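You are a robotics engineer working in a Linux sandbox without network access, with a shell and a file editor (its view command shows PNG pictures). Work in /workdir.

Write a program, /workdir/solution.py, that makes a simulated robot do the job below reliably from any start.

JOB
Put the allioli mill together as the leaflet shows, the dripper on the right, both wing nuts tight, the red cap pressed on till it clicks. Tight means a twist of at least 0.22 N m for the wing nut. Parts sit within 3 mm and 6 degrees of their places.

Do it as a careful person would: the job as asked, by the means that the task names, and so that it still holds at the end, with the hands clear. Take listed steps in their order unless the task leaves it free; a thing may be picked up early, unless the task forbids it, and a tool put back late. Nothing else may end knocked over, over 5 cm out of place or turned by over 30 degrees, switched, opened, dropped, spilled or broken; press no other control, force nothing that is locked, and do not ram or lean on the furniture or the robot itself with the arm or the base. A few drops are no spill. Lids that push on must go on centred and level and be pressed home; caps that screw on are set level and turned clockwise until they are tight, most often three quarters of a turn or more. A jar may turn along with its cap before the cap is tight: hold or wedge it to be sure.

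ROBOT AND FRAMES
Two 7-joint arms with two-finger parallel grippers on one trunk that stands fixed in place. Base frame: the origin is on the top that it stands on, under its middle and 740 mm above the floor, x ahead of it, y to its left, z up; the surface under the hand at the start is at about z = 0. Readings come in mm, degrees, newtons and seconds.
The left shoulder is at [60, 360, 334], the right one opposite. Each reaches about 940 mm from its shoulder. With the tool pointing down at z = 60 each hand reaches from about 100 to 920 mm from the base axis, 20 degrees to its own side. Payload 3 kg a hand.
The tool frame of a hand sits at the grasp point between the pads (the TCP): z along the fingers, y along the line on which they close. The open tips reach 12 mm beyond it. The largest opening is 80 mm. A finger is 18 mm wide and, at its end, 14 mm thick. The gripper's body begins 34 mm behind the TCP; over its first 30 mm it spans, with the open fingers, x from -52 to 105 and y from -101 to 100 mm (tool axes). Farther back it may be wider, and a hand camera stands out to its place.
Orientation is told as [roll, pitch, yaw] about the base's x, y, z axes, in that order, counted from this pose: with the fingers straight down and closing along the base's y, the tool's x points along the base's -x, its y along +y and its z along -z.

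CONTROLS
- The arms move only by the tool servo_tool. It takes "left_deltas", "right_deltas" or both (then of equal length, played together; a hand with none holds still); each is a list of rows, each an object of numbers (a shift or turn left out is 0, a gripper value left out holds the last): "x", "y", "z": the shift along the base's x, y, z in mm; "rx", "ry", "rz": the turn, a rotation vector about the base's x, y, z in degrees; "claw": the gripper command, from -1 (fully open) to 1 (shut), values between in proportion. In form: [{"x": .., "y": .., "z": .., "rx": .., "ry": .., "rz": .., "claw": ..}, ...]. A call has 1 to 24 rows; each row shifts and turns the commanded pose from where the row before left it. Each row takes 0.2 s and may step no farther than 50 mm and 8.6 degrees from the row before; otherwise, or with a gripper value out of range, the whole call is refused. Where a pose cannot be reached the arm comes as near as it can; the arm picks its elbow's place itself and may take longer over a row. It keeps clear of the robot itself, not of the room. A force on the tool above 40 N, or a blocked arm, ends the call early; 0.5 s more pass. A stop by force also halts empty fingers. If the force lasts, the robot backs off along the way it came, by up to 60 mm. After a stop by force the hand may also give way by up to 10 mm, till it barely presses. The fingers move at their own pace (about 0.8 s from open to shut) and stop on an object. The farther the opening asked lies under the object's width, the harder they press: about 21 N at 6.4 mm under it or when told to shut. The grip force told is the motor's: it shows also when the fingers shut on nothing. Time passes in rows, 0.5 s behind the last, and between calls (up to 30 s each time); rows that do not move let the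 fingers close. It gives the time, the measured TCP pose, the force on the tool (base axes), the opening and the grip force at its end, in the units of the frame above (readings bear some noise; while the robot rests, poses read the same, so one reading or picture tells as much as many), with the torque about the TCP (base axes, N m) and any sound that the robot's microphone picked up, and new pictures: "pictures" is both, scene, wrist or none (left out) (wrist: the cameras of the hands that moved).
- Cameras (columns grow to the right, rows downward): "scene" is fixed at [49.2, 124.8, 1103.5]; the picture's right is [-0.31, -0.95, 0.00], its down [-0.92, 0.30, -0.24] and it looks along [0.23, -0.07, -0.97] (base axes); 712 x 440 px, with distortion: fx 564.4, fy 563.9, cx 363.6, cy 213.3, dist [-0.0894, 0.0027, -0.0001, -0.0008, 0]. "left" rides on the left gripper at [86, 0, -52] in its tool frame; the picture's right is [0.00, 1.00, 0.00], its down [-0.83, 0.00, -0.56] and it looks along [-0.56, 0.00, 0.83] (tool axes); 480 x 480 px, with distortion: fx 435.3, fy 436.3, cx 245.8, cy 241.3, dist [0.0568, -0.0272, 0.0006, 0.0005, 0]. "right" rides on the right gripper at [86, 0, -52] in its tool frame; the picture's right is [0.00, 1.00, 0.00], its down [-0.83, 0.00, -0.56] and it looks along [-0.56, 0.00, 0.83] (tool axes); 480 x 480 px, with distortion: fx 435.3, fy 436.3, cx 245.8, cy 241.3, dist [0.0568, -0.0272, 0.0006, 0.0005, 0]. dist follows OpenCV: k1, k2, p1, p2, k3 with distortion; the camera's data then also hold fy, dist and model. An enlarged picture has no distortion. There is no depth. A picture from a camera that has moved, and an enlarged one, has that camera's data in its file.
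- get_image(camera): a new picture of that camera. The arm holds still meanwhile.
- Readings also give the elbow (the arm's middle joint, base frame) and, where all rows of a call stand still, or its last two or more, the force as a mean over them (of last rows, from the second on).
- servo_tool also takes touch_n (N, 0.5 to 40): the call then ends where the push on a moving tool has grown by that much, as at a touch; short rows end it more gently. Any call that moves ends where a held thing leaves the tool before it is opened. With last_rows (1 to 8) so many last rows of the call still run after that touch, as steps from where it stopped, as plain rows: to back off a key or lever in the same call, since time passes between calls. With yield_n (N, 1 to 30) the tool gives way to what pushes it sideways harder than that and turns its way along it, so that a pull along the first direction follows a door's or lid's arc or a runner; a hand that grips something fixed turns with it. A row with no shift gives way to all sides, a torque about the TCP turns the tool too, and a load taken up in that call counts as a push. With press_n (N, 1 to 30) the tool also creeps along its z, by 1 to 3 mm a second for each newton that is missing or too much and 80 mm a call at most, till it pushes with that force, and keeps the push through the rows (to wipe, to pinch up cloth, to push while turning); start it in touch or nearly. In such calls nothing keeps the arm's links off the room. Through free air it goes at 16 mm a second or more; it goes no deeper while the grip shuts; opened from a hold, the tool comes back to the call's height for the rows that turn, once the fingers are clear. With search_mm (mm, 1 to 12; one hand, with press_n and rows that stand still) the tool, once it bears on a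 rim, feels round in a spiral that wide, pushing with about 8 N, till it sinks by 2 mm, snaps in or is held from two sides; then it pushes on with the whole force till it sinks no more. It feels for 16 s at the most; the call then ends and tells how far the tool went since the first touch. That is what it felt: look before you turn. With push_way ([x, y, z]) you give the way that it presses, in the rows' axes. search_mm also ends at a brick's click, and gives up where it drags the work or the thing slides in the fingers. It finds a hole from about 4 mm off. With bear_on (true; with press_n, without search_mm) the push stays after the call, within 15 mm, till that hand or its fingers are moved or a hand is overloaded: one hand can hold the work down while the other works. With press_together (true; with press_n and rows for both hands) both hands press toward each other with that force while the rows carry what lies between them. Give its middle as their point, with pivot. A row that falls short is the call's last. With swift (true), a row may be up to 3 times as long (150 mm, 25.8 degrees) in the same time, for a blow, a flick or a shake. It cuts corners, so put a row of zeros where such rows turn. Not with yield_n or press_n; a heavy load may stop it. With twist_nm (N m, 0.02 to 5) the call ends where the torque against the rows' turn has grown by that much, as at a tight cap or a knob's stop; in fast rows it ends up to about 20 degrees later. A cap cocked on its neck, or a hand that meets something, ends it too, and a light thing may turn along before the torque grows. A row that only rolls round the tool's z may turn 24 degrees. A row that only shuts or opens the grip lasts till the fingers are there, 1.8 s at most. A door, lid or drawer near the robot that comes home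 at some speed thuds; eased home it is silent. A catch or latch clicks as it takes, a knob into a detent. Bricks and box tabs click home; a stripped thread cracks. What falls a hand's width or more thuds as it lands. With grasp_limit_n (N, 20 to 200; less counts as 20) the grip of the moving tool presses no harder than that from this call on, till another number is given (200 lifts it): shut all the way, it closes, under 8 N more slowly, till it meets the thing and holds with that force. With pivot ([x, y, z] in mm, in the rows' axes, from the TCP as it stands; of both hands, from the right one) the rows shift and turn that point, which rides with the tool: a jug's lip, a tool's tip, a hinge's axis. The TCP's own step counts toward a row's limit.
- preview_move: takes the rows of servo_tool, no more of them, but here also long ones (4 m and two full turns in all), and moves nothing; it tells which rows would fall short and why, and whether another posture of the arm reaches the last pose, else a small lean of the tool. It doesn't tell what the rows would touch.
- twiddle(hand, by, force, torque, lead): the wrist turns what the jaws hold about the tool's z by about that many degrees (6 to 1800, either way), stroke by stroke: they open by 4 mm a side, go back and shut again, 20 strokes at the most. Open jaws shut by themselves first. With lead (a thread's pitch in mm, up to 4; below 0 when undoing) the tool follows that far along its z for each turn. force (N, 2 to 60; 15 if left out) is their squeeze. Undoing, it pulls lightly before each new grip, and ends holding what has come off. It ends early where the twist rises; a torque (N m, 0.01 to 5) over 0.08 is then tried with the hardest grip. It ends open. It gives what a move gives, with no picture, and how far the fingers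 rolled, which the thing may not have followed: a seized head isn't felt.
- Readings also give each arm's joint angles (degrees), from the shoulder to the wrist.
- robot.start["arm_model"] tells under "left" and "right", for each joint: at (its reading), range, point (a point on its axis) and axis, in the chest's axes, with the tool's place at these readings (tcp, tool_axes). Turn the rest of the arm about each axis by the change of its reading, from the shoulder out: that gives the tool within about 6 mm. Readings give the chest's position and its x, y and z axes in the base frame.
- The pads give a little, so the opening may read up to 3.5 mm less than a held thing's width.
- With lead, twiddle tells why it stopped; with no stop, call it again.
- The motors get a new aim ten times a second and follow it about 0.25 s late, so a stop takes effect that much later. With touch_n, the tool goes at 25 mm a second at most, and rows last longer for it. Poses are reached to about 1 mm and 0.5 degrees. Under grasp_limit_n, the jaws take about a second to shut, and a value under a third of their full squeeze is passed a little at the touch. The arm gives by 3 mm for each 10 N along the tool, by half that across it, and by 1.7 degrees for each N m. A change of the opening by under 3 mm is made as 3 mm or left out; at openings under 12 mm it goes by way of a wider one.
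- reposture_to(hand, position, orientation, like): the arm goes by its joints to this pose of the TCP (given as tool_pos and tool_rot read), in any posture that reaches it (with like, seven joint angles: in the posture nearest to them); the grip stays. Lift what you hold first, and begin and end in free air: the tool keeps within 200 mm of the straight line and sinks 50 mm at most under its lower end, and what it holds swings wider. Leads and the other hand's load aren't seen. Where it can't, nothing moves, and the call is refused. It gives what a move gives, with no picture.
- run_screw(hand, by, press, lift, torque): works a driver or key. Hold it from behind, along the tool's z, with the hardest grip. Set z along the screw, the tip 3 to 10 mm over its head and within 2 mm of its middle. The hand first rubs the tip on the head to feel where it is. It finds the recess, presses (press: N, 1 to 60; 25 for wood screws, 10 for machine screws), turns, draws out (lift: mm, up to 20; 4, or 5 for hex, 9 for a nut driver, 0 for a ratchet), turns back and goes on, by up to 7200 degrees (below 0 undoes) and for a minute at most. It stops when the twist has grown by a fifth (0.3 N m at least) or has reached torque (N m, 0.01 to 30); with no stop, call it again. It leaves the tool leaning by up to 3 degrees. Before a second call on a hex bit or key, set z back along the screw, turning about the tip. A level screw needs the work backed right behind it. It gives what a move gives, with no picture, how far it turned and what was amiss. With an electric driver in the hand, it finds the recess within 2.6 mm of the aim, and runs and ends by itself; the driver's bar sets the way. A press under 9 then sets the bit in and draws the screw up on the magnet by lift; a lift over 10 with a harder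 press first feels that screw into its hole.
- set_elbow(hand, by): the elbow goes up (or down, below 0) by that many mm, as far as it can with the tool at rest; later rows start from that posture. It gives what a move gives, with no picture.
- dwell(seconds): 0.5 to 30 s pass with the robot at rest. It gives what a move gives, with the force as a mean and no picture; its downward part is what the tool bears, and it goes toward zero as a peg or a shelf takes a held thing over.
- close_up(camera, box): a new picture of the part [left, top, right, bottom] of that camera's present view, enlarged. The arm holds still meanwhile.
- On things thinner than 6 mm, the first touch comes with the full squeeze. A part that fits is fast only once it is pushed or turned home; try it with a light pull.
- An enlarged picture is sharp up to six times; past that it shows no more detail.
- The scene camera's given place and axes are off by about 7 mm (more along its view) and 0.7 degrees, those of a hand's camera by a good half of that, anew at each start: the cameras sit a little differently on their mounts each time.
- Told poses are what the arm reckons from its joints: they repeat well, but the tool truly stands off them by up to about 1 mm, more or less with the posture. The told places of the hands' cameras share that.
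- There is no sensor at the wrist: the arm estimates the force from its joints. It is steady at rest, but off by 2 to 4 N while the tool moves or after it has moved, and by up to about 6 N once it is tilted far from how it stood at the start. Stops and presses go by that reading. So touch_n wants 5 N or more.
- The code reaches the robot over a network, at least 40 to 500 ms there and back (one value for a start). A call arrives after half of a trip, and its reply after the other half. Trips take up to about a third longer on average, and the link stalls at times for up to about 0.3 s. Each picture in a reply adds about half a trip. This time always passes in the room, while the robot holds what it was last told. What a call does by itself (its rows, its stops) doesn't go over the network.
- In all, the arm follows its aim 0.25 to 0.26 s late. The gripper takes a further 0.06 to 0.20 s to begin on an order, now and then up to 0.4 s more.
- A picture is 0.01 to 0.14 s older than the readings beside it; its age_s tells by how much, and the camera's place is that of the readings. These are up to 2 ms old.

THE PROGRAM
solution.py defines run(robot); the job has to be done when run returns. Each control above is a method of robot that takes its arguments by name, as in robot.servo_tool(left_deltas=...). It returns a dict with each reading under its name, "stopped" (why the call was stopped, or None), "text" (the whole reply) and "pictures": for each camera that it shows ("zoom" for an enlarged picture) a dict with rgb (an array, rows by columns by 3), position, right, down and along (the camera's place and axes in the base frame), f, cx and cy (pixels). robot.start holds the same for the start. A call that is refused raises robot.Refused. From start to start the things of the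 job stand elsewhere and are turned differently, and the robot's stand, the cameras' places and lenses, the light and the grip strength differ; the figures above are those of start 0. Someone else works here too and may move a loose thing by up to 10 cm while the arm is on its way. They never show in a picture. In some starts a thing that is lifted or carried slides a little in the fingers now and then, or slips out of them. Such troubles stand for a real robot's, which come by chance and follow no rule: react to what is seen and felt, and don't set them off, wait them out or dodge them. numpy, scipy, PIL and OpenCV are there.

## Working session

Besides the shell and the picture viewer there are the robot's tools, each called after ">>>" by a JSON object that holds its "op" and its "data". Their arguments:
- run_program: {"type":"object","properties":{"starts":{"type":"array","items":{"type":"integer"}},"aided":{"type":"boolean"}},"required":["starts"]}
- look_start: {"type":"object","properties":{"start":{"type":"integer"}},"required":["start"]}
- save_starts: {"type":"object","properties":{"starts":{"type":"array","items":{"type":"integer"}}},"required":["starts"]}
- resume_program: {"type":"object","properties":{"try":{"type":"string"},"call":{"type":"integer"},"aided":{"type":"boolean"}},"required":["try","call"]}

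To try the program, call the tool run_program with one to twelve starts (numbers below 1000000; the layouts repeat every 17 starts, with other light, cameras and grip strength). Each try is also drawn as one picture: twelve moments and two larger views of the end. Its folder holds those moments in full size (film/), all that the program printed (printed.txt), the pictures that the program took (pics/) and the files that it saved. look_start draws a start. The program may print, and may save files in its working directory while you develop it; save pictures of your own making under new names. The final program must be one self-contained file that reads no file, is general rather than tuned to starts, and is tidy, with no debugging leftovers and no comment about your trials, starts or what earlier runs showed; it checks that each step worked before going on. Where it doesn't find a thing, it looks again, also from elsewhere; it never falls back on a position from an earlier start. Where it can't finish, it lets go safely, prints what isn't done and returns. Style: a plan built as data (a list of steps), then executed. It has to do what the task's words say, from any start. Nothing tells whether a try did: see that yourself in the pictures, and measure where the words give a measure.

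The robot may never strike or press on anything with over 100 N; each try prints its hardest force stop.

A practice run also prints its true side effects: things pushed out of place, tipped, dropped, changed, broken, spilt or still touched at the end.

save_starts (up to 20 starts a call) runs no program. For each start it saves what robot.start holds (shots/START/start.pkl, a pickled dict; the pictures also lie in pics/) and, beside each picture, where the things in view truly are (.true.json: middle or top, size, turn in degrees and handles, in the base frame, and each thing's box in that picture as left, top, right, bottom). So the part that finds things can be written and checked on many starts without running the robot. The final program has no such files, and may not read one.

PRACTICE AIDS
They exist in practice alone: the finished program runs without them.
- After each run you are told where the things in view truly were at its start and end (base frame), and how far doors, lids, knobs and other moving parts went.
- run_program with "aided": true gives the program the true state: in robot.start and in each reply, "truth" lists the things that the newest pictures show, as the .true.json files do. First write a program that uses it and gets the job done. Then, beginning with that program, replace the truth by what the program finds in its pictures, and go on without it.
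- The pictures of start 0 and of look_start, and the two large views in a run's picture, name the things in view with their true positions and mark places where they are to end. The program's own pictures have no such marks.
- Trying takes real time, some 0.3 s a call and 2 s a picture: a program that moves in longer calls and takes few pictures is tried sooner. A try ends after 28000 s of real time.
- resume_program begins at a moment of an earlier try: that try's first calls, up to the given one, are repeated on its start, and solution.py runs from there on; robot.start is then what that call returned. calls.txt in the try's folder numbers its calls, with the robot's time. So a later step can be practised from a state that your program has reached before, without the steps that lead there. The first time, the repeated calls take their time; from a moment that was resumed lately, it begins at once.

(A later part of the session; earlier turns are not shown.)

```bash
cd /workdir; sed -n '1,/>> beater$/p' runs/057*/log.txt | grep -v "twist_nm\|NUT p\|LID p\|CAP p\|CRANK p\|servo r 1 " | cut -c1-200 | head -90
```

```text
[  0     0] >> finding the parts
[237     0] >> right wing nut
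[239   402]     servo r 18  [378.0, -300.1, 409.9] [-0.4, 33.9, -0.6] F [0.4, 1.8, -0.9] Mz 0.09 op 51.7 [8, -20, 0, 126, 4, 107, 8]  
[241   403]   fit f001 DRIPPER p [400.6, -225.7, 16.0] yaw 0.0 tilt 0.0 d [0.1, -0.0, 0.0] [0.0, 0.0, 0.0] sup 0.83
[243   406]     servo r 8  [340.5, -511.3, 449.9] [0.0, 34.1, -0.1] F [0.3, 2.1, -0.4] Mz 0.29 op 79.6   
[246   412]     servo r 15  [197.2, -114.5, 74.3] [0.1, 15.1, 44.9] F [1.2, 2.0, 0.3] Mz 0.07 op 47.6 [36, -1, 24, 167, 9, 28, 7]  
[246   412]  approach ('wing nut', 'right', None, 'pinch', 3, 45, 37, [0.0, 0.0], 'yaw', 45, 'lean', 15, 'open', np.float64(47.4), 'room 13.2 strain 0.66') 6.2s
[248   414]     servo r 4 {'touch_n': 8.0} [194.6, -117.7, 55.1] [0.1, 15.1, 44.8] F [0.9, 1.4, 0.0] Mz 0.12 op 47.6   
[249   416]     servo r 8 {'touch_n': 8.0} [187.7, -124.8, 16.6] [0.1, 15.1, 44.9] F [1.0, 1.6, 0.4] Mz 0.02 op 47.6   
[252   419]     servo r 3  [187.9, -124.7, 28.7] [0.1, 15.0, 44.8] F [1.5, 1.6, -0.5] Mz -0.09 op 15.3   
[254   425]     servo r 18  [399.2, -374.8, 101.0] [-0.3, 14.9, 14.7] F [0.2, 1.0, -0.2] Mz 0.05 op 15.3 [-1, 1, 0, 158, -7, 36, -10] STOP stops so far: 1, the hardest at 40 N | stopped in row 17 (rig
[254   425] >> right wing nut: the right hand was stopped: stopped in row 17 (right hand): the force on the tool passed its limit at 40 N (the readings are from after the stop); the commanded pose is 
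[254   425]   RECOVER; last text: ['stopped in row 17 (right hand): the force on the tool passed its limit at 40 N (the readings are from after the stop); the commanded pose is now the measured one']
[256   429]     servo r 13 {'touch_n': 15.0} [399.4, -374.7, 160.7] [-0.2, 14.9, 14.7] F [1.1, 1.7, -1.0] Mz -0.13 op 15.3 [-1, -10, 0, 157, -6, 48, -11]  stops so far: 1, the hardest at 40 N
[258   431]     servo r 9  [378.3, -298.9, 409.5] [0.3, 34.0, 0.0] F [0.1, 1.5, -0.8] Mz 0.06 op 15.3 [2, -19, 4, 126, 6, 107, 6]  stops so far: 1, the hardest at 40 N
[259   431]   fit f010 DRIPPER p [400.7, -225.6, 16.0] yaw 0.0 tilt 0.0 d [0.1, 0.1, 0.0] [0.0, 0.0, 0.0] sup 0.01
[259   431]   identify i014 dripper (None, [417.5, -306.8, 16.0], 0, 0, 0.83) 16s true []
[260   431]   identify i015 dripper (None, [417.4, -306.5, 16.0], 0, 0, 0.92) 10s true []
[260   431]   fit f016 HOLDER p [681.7, -215.8, 0.0] yaw 18.9 tilt 0.0 d [0.0, 0.0, 0.0] [0.0, 0.0, 0.0] sup 0.00
[260   431]   fit f017 HOLDER p [649.0, -149.9, 0.0] yaw 26.1 tilt 0.0 d [0.1, 0.7, 0.0] [0.0, 0.0, -7.8] sup 0.10
[260   431]   fit f018 HOLDER p [598.1, -94.0, 0.0] yaw 48.6 tilt 0.0 d [-0.6, 3.4, 0.0] [0.0, 0.0, -0.3] sup 0.52
[260   431]   fit f019 HOLDER p [537.8, -57.0, 0.0] yaw 70.7 tilt 0.0 d [-2.4, 1.4, 0.0] [0.0, 0.0, 6.8] sup 0.37
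[260   431]   fit f020 HOLDER p [469.8, -32.0, 0.0] yaw 73.2 tilt 0.0 d [0.1, 1.2, 0.0] [0.0, 0.0, -5.7] sup 0.24
[260   431]   fit f021 HOLDER p [396.6, -28.4, 0.0] yaw 94.0 tilt 0.0 d [-0.5, 1.7, 0.0] [0.0, 0.0, 0.0] sup 0.34
[260   431]   fit f022 HOLDER p [327.5, -38.5, 0.0] yaw 90.6 tilt 0.0 d [3.3, -2.0, 0.0] [0.0, 0.0, -18.3] sup 0.59
[260   431]   fit f023 HOLDER p [263.1, -72.5, 0.0] yaw 133.1 tilt 0.0 d [0.9, -2.7, 0.0] [0.0, 0.0, 9.2] sup 0.16
[260   431]   fit f024 HOLDER p [206.4, -123.2, 0.0] yaw 136.9 tilt 0.0 d [0.1, 0.4, 0.0] [0.0, 0.0, -2.0] sup 0.03
[262   463]     servo r 17  [358.4, -199.6, 30.1] [0.2, 15.0, 104.8] F [0.4, 1.1, 0.7] Mz -0.02 op 15.3 [17, 15, 8, 157, -57, 20, -24]  stops so far: 1, the hardest at 40 N
[263   465]     servo r 7 {'touch_n': 6.0} [358.7, -199.8, 19.3] [0.2, 14.9, 104.7] F [0.7, 1.7, -0.2] Mz -0.08 op 15.3  STOP stops so far: 1, the hardest at 40 N | stopped in row 7 (right hand): touc
[265   467]     servo r 2  [357.3, -195.8, 33.3] [0.1, 14.9, 104.7] F [0.7, 1.0, -0.2] Mz -0.11 op 47.3   stops so far: 1, the hardest at 40 N
[266   468]     servo r 2  [354.3, -184.9, 76.9] [0.2, 14.9, 104.7] F [1.0, 1.0, -1.0] Mz -0.11 op 47.3   stops so far: 1, the hardest at 40 N
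[268   472]     servo r 17  [378.7, -299.2, 410.6] [0.2, 34.1, 0.2] F [-0.1, 1.9, -0.6] Mz 0.19 op 47.3 [0, -19, 6, 126, 6, 108, 6]  stops so far: 1, the hardest at 40 N
[270   473]   fit f025 DRIPPER p [417.6, -306.5, 16.0] yaw 0.0 tilt 0.0 d [0.2, 0.0, 0.0] [0.0, 0.0, 0.0] sup 0.84
[273   481]     servo r 23  [356.1, -198.1, 74.5] [-0.2, 0.1, 149.4] F [0.8, 1.7, 0.8] Mz 0.19 op 30.9 [31, 3, -2, 167, 0, 10, -121]  stops so far: 1, the hardest at 40 N
[273   481]  approach ('wing nut', 'right', None, 'pinch', 0, 0, 17, [0.0, 0.0], 'yaw', -211, 'lean', 0, 'open', np.float64(31.0), 'room 20.7 strain 0.00') 2.4s
[274   481]   identify i033 wing nut [] 23s true []
[274   481] >> right wing nut: the wing nut is not where it was
[274   481]   RECOVER; last text: []
[276   508]     servo r 12 {'touch_n': 15.0} [356.3, -198.1, 134.5] [-0.2, 0.2, 149.3] F [1.4, 1.6, 0.3] Mz -0.02 op 30.9 [30, -11, -2, 168, -1, 23, -120]  stops so far: 1, the hardest at 40 N
[278   513]     servo r 23  [379.0, -299.2, 410.7] [0.0, 33.7, 0.3] F [0.7, 2.0, -0.2] Mz 0.05 op 30.9 [-8, -20, 14, 126, 7, 108, 3]  stops so far: 1, the hardest at 40 N
[280   514]   fit f034 DRIPPER p [417.7, -306.8, 16.0] yaw 0.0 tilt 0.0 d [0.1, -0.3, 0.0] [0.0, 0.0, 0.0] sup 0.84
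[280   514]   identify i038 wing nut ((180, 90), [355.6, -196.1, -0.1], 43, 9, 0.88) 28s true []
[281   514]   identify i039 wing nut (None, [356.3, -197.5, 0.0], 127, 0, 0.87) 12s true []
[284   558]     servo r 11  [356.5, -197.9, 74.2] [-0.1, 0.1, -23.3] F [0.8, 0.3, 0.7] Mz 0.02 op 33.3 [-7, 4, 33, 166, -12, 11, 60]  stops so far: 1, the hardest at 40 N
[284   558]  approach ('wing nut', 'right', None, 'pinch', 1, 210, 17, [0.0, 0.0], 'yaw', -23, 'lean', 0, 'open', np.float64(33.0), 'room 23.7 strain 0.00') 5.0s
[286   560]     servo r 5 {'touch_n': 8.0} [357.0, -197.6, 54.3] [-0.1, 0.1, -23.3] F [-0.4, 0.2, -0.4] Mz 0.17 op 33.3   stops so far: 1, the hardest at 40 N
[287   562]     servo r 9 {'touch_n': 8.0} [356.5, -198.0, 13.4] [-0.1, 0.1, -23.3] F [-0.8, 0.6, 0.6] Mz 0.1 op 33.3 [17, 20, 1, 160, -42, 0, 84]  stops so far: 1, the hardest at 40 N
[292   566]     servo r 2  [355.8, -197.6, 25.8] [0.2, -0.1, -23.7] F [0.1, 0.2, -0.9] Mz -0.06 op 15.3   stops so far: 1, the hardest at 40 N
[294   567]     servo r 13  [356.2, -197.7, 104.3] [0.4, 0.0, -23.7] F [0.2, 0.8, -0.5] Mz -0.17 op 0.0 [-9, -5, 41, 167, 13, 17, 44] STOP stops so far: 1, the hardest at 40 N | stopped in row 5 (righ
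[294   567] >> right wing nut: the right hand was stopped: stopped in row 5 (right hand): the held thing left the tool; the commanded pose is now the measured one
[294   567]   RECOVER; last text: ['stopped in row 5 (right hand): the held thing left the tool; the commanded pose is now the measured one']
[297   572]     servo r 12 {'touch_n': 15.0} [356.0, -197.3, 164.1] [0.3, -0.1, -23.7] F [0.6, 1.0, -1.3] Mz -0.08 op 33.0 [-1, -20, 35, 166, 22, 32, 37]  stops so far: 1, the hardest at 40 N
[299   574]     servo r 9  [378.5, -299.5, 410.1] [0.2, 34.0, 0.2] F [1.0, 1.4, 0.1] Mz 0.0 op 33.0 [-5, -20, 11, 126, 6, 108, 4]  stops so far: 1, the hardest at 40 N
[301   576]   fit f044 DRIPPER p [417.5, -306.6, 16.0] yaw 0.0 tilt 0.0 d [-0.2, 0.3, 0.0] [0.0, 0.0, 0.0] sup 0.87
[301   576]   identify i048 wing nut ((125, 90), [377.1, -167.5, 0.0], 62, 1, 0.85) 30s true []
[302   576]   identify i049 wing nut ((125, 90), [377.5, -166.9, -0.8], 63, 2, 0.99) 17s true []
[305   627]     servo r 23  [374.6, -171.6, 74.3] [-0.1, -0.3, 153.0] F [-0.1, 1.3, -0.1] Mz 0.16 op 34.3 [20, 6, 10, 161, -4, 12, -119]  stops so far: 1, the hardest at 40 N
[305   627]  approach ('wing nut', 'right', (125, 90), 'pinch', 2, 90, 24, [-4.0, -0.0], 'yaw', -207, 'lean', 0, 'open', np.float64(34.0438975560438), 'room 24.8 strain 0.00') 7.5s
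[306   627]   fit f050 x p [377.7, -167.6, -0.6] yaw 62.8 tilt 2.7 d [-0.5, -0.5, 0.2] [0.0, -0.5, -0.2] sup 0.93
[306   627]   fit f051 x p [375.8, -164.0, -0.1] yaw 41.1 tilt 0.7 d [-0.7, 3.2, 0.6] [-1.4, 0.8, 23.1] sup 0.32
[306   627]   fit f052 x p [370.4, -162.6, -0.2] yaw 121.5 tilt 0.5 d [6.2, 5.4, 0.5] [1.1, 1.3, 13.5] sup 0.30
[307   629]     servo r 5 {'touch_n': 8.0} [374.8, -171.7, 54.3] [-0.1, -0.2, 152.9] F [0.5, 1.0, 0.1] Mz 0.09 op 34.3   stops so far: 1, the hardest at 40 N
[308   632]     servo r 9 {'touch_n': 8.0} [375.0, -172.0, 13.8] [0.2, 0.1, 152.9] F [0.9, 1.9, 1.1] Mz 0.16 op 34.3 [28, 20, 1, 158, -12, 2, -113]  stops so far: 1, the hardest at 40 N
[309   632]   fit f053 x p [378.5, -168.1, -0.2] yaw 62.7 tilt 2.3 d [-0.1, -1.0, 0.4] [0.0, 0.4, -0.1] sup 0.89
[313   636]     servo r 2  [376.3, -172.6, 25.6] [0.0, -0.1, 152.5] F [0.3, 1.4, 0.0] Mz 0.0 op 16.7   stops so far: 1, the hardest at 40 N
[315   641]     servo r 17  [353.9, -198.3, 28.7] [0.0, -0.1, 62.8] F [1.0, 1.0, 0.5] Mz 0.13 op 16.3 [30, 15, 0, 164, 6, 1, -39]  stops so far: 1, the hardest at 40 N
[316   643]     servo r 8 {'touch_n': 6.0} [354.5, -198.0, 15.0] [0.0, -0.1, 62.8] F [0.8, 1.1, 0.8] Mz 0.02 op 16.3   stops so far: 1, the hardest at 40 N
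[318   645]     servo r 3  [354.7, -197.9, 30.0] [0.0, -0.1, 62.3] F [0.8, 0.2, -0.4] Mz -0.08 op 34.3   stops so far: 1, the hardest at 40 N
[319   646]     servo r 2  [354.2, -198.4, 75.2] [0.0, -0.1, 62.3] F [0.8, 0.9, -0.2] Mz -0.24 op 34.3   stops so far: 1, the hardest at 40 N
[321   649]     servo r 12  [378.7, -299.2, 410.2] [-0.1, 33.9, 0.0] F [0.0, 1.7, -0.5] Mz 0.13 op 34.3 [22, -20, -13, 126, 2, 107, 12]  stops so far: 1, the hardest at 40 N
[323   650]   fit f054 DRIPPER p [417.6, -306.6, 16.0] yaw 0.0 tilt 0.0 d [0.0, -0.0, 0.0] [0.0, 0.0, 0.0] sup 0.77
[323   650]   identify i058 wing nut ((90, 108), [355.0, -203.1, -0.0], -21, 2, 0.93) 28s true []
[324   650]   identify i059 wing nut ((90, 108), [355.0, -202.2, 0.1], -20, 2, 0.83) 13s true []
[327   697]     servo r 24  [374.2, -209.2, 72.8] [0.1, -19.9, 160.5] F [-0.1, 1.3, 1.2] Mz 0.15 op 53.0 [78, 14, -53, 153, 40, 41, -171]  stops so far: 1, the hardest at 40 N
[328   698]  approach ('wing nut', 'right', (90, 108), 'pinch', 0, 180, 37, [0.0, 0.0], 'yaw', -200, 'lean', -20, 'open', 53.4, 'room 15.1 strain 0.00') 6.8s
[329   698]   fit f060 x p [355.1, -202.1, -0.6] yaw -19.4 tilt 0.8 d [0.1, 0.1, -0.7] [1.9, 0.2, 0.4] sup 0.89
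[329   698]   fit f061 x p [352.5, -208.1, 0.9] yaw -63.3 tilt 3.2 d [4.3, -4.8, 0.7] [4.6, 1.3, 1.5] sup 0.38
[329   698]   fit f062 x p [356.7, -203.5, 0.2] yaw -5.7 tilt 4.3 d [1.0, -1.9, 0.1] [-2.8, 0.8, -30.9] sup 0.49
[330   700]     servo r 5 {'touch_n': 8.0} [368.1, -207.9, 53.8] [0.1, -19.9, 160.3] F [-0.1, 1.6, 0.9] Mz 0.18 op 53.0   stops so far: 1, the hardest at 40 N
[331   702]     servo r 8 {'touch_n': 8.0} [354.9, -202.7, 16.6] [0.1, -19.9, 160.8] F [0.6, 0.8, 0.5] Mz 0.24 op 53.0   stops so far: 1, the hardest at 40 N
[332   702]   fit f063 x p [354.9, -201.8, -1.0] yaw -19.9 tilt 2.4 d [-0.2, 0.2, -0.4] [2.0, -0.3, -0.5] sup 0.80
[335   706]     servo r 3  [354.9, -202.8, 28.5] [0.1, -19.9, 159.8] F [-0.5, 1.4, 0.0] Mz -0.06 op 36.0   stops so far: 1, the hardest at 40 N
[337   713]     servo r 24  [381.8, -324.1, 129.0] [0.5, 17.4, 16.8] F [0.5, 2.7, 1.1] Mz 0.03 op 36.0 [29, -6, -22, 158, -7, 45, -4]  stops so far: 1, the hardest at 40 N
[338   716]     servo r 17  [406.7, -411.3, 126.5] [-0.5, 38.0, -81.3] F [1.5, 1.0, 4.2] Mz 0.23 op 36.0 [13, 3, -34, 151, 42, 56, 27] STOP stops so far: 2, the hardest at 42 N | stopped in row 15 (ri
[338   716] >> right wing nut: the right hand was stopped: stopped in row 15 (right hand): the force on the tool passed its limit at 42 N (the readings are from after the stop); the commanded pose is 
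[338   716]   RECOVER; last text: ['stopped in row 15 (right hand): the force on the tool passed its limit at 42 N (the readings are from after the stop); the commanded pose is now the measured one']
[340   720]     servo r 13 {'touch_n': 15.0} [406.1, -411.0, 185.9] [-0.1, 38.4, -81.1] F [0.2, -0.6, -0.6] Mz 0.04 op 36.0 [11, -8, -34, 152, 32, 61, 37]  stops so far: 2, the hardest at 42 N
[342   722]     servo r 14  [394.1, -365.3, 277.5] [0.3, 36.4, -47.7] F [-0.3, 1.0, -0.5] Mz -0.01 op 0.0 [15, -17, -27, 143, 15, 81, 33] STOP heard: thud | stops so far: 2, the hardest at 42 N | stop
[342   722] >> right wing nut: the right hand was stopped: stopped in row 7 (right hand): the held thing left the tool; the commanded pose is now the measured one
[342   722]   RECOVER; last text: ['stopped in row 7 (right hand): the held thing left the tool; the commanded pose is now the measured one']
```

View /workdir/runs/057_start264/film.png

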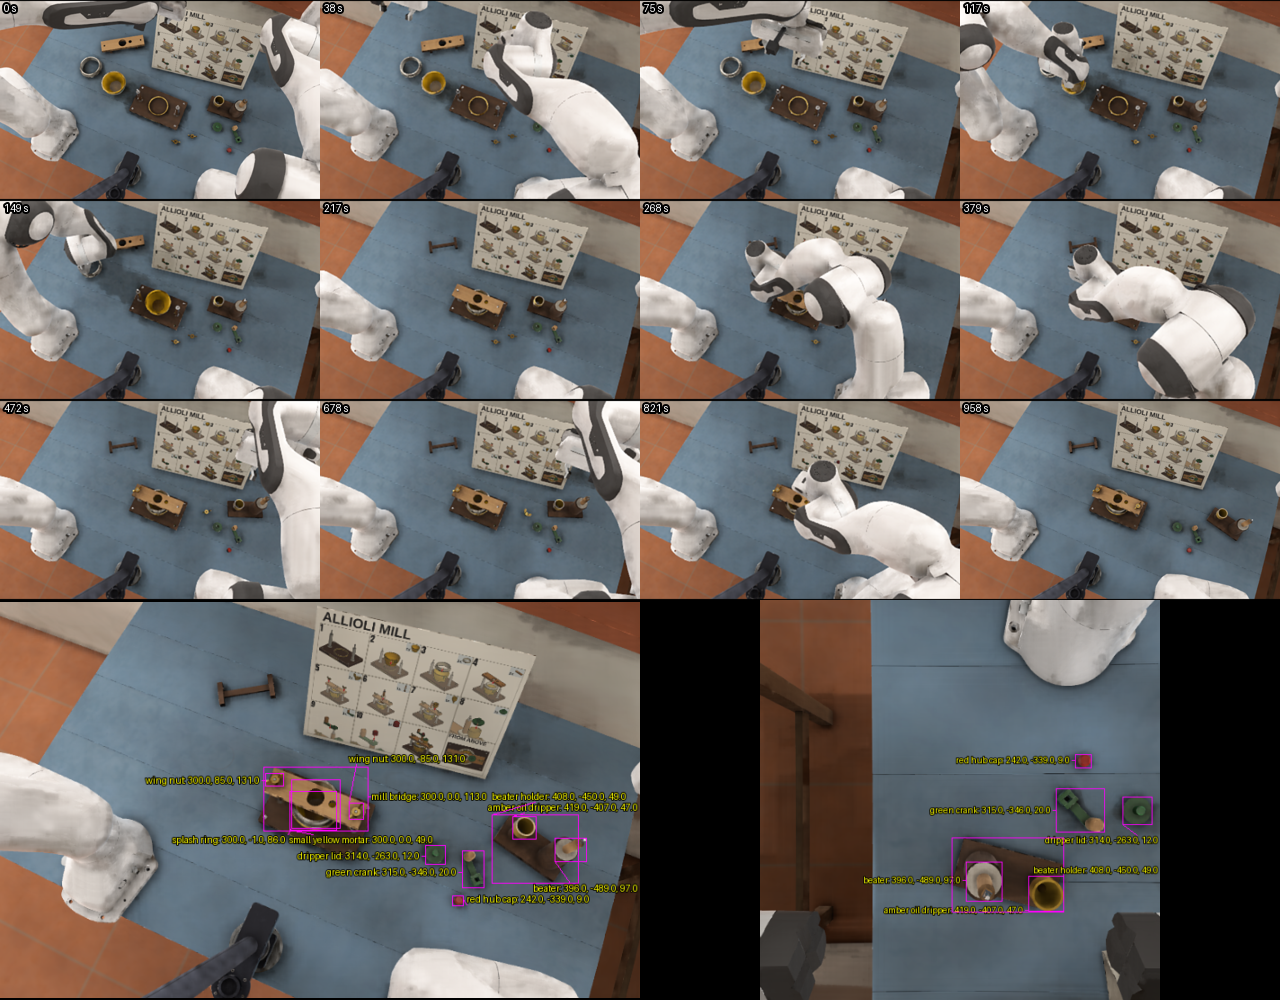

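```bash
cd /workdir; grep -n "seek\|>>" runs/056_start264/log.txt | head -60; wc -l src/*.py
```

```text
1:[  0     0] >> finding the parts
5:[  4     7]   seek base [([298.8, 2.6, 0.0], 90, np.float32(0.85))] 0.4s
24:[ 34    50]   seek leaflet [] 2.8s
25:[ 34    50]   seek leaflet [] 2.9s
26:[ 34    50]   seek mortar [([309.0, 212.4, 0.0], 0, np.float32(0.93))] 3.0s
27:[ 34    50]   seek splash ring [([351.2, 361.6, 0.0], 0, np.float32(0.91))] 3.2s
28:[ 34    50]   seek bridge [([512.5, 274.8, 14.0], -57, np.float32(0.92))] 4.4s
29:[ 34    50]   seek beater [([461.9, 87.8, 15.0], 152, np.float32(0.67))] 4.9s
30:[ 34    50]   seek dripper [([400.4, -225.5, 16.0], 0, np.float32(0.84))] 2.2s
31:[ 34    50]   seek dripper lid [([312.0, -262.3, 0.0], 0, np.float32(0.95))] 2.8s
32:[ 34    50]   seek crank [([294.4, -361.3, 0.0], -139, np.float32(0.77))] 6.4s
33:[ 34    50]   seek wing nut [] 10.0s
34:[ 34    50]   seek red cap [] 2.7s
35:[ 34    50]   seek leaflet [] 2.7s
36:[ 34    50]   seek wing nut [] 11.1s
37:[ 34    50]   seek red cap [] 1.1s
38:[ 34    50]   seek leaflet [([582.2, -91.0, 0.0], -83, np.float32(1.0))] 2.2s
39:[ 34    50]   seek wing nut [([234.2, -178.0, 0.0], 102, np.float32(0.82)), ([186.4, -123.4, 0.0], 100, np.float32(0.8))] 2.2s
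40:[ 34    50]   seek red cap [] 0.2s
41:[ 34    50]   seek red cap [] 0.1s
42:[ 34    50]   seek red cap [] 0.3s
43:[ 34    50]   seek red cap [] 0.6s
47:[ 40    68]   seek red cap [] 0.9s
51:[ 46    76]   seek red cap [] 0.7s
55:[ 52    84]   seek red cap [] 0.3s
59:[ 58    92]   seek red cap [] 0.2s
63:[ 64    99]   seek red cap [([240.1, -338.7, 0.0], 0, np.float32(0.65))] 0.5s
64:[ 64    99] >> mortar
97:[ 93   134] >> splash ring
129:[121   170] >> bridge
163:[148   206] >> left wing nut
235:[204   283] >> left nut tight
275:[237   398] >> right wing nut
299:[257   429] >> right wing nut: the right hand was stopped: stopped in row 18 (right hand): the force on the tool passed its limit at 54 N (the readings are from after the stop); the commanded pose is now the measured one
304:[261   434] >> right wing nut: the right hand was stopped: stopped in row 4 (right hand): the force on the tool passed its limit at 40 N (the readings are from after the stop); the commanded pose is now the measured one
309:[265   440] >> right wing nut: the right hand was stopped: stopped in row 4 (right hand): the force on the tool passed its limit at 40 N (the readings are from after the stop); the commanded pose is now the measured one
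314:[269   445] >> right wing nut: the right hand was stopped: stopped in row 4 (right hand): the force on the tool passed its limit at 40 N (the readings are from after the stop); the commanded pose is now the measured one
319:[273   451] >> right wing nut: the right hand was stopped: stopped in row 4 (right hand): the force on the tool passed its limit at 40 N (the readings are from after the stop); the commanded pose is now the measured one
324:[277   456] >> right wing nut: the right hand was stopped: stopped in row 4 (right hand): the force on the tool passed its limit at 40 N (the readings are from after the stop); the commanded pose is now the measured one
329:[281   462] >> right wing nut: the right hand was stopped: stopped in row 4 (right hand): the force on the tool passed its limit at 40 N (the readings are from after the stop); the commanded pose is now the measured one
334:[285   467] >> right wing nut: the right hand was stopped: stopped in row 4 (right hand): the force on the tool passed its limit at 40 N (the readings are from after the stop); the commanded pose is now the measured one
339:[289   472] >> right wing nut: the right hand was stopped: stopped in row 4 (right hand): the force on the tool passed its limit at 40 N (the readings are from after the stop); the commanded pose is now the measured one
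344:[293   478] >> right wing nut: the right hand was stopped: stopped in row 4 (right hand): the force on the tool passed its limit at 40 N (the readings are from after the stop); the commanded pose is now the measured one
345:[293   478] >> gave up at the step "right wing nut"
354:[303   493] >> Not done: right wing nut, right nut tight, beater, dripper, dripper lid, crank, red cap, crank to the left
  104 src/10_geometry.py
  147 src/20_solids.py
  254 src/30_parts.py
  317 src/40_vision.py
  149 src/50_arm.py
  219 src/60_room.py
  648 src/70_skills.py
   43 src/80_plan.py
 1881 total
```

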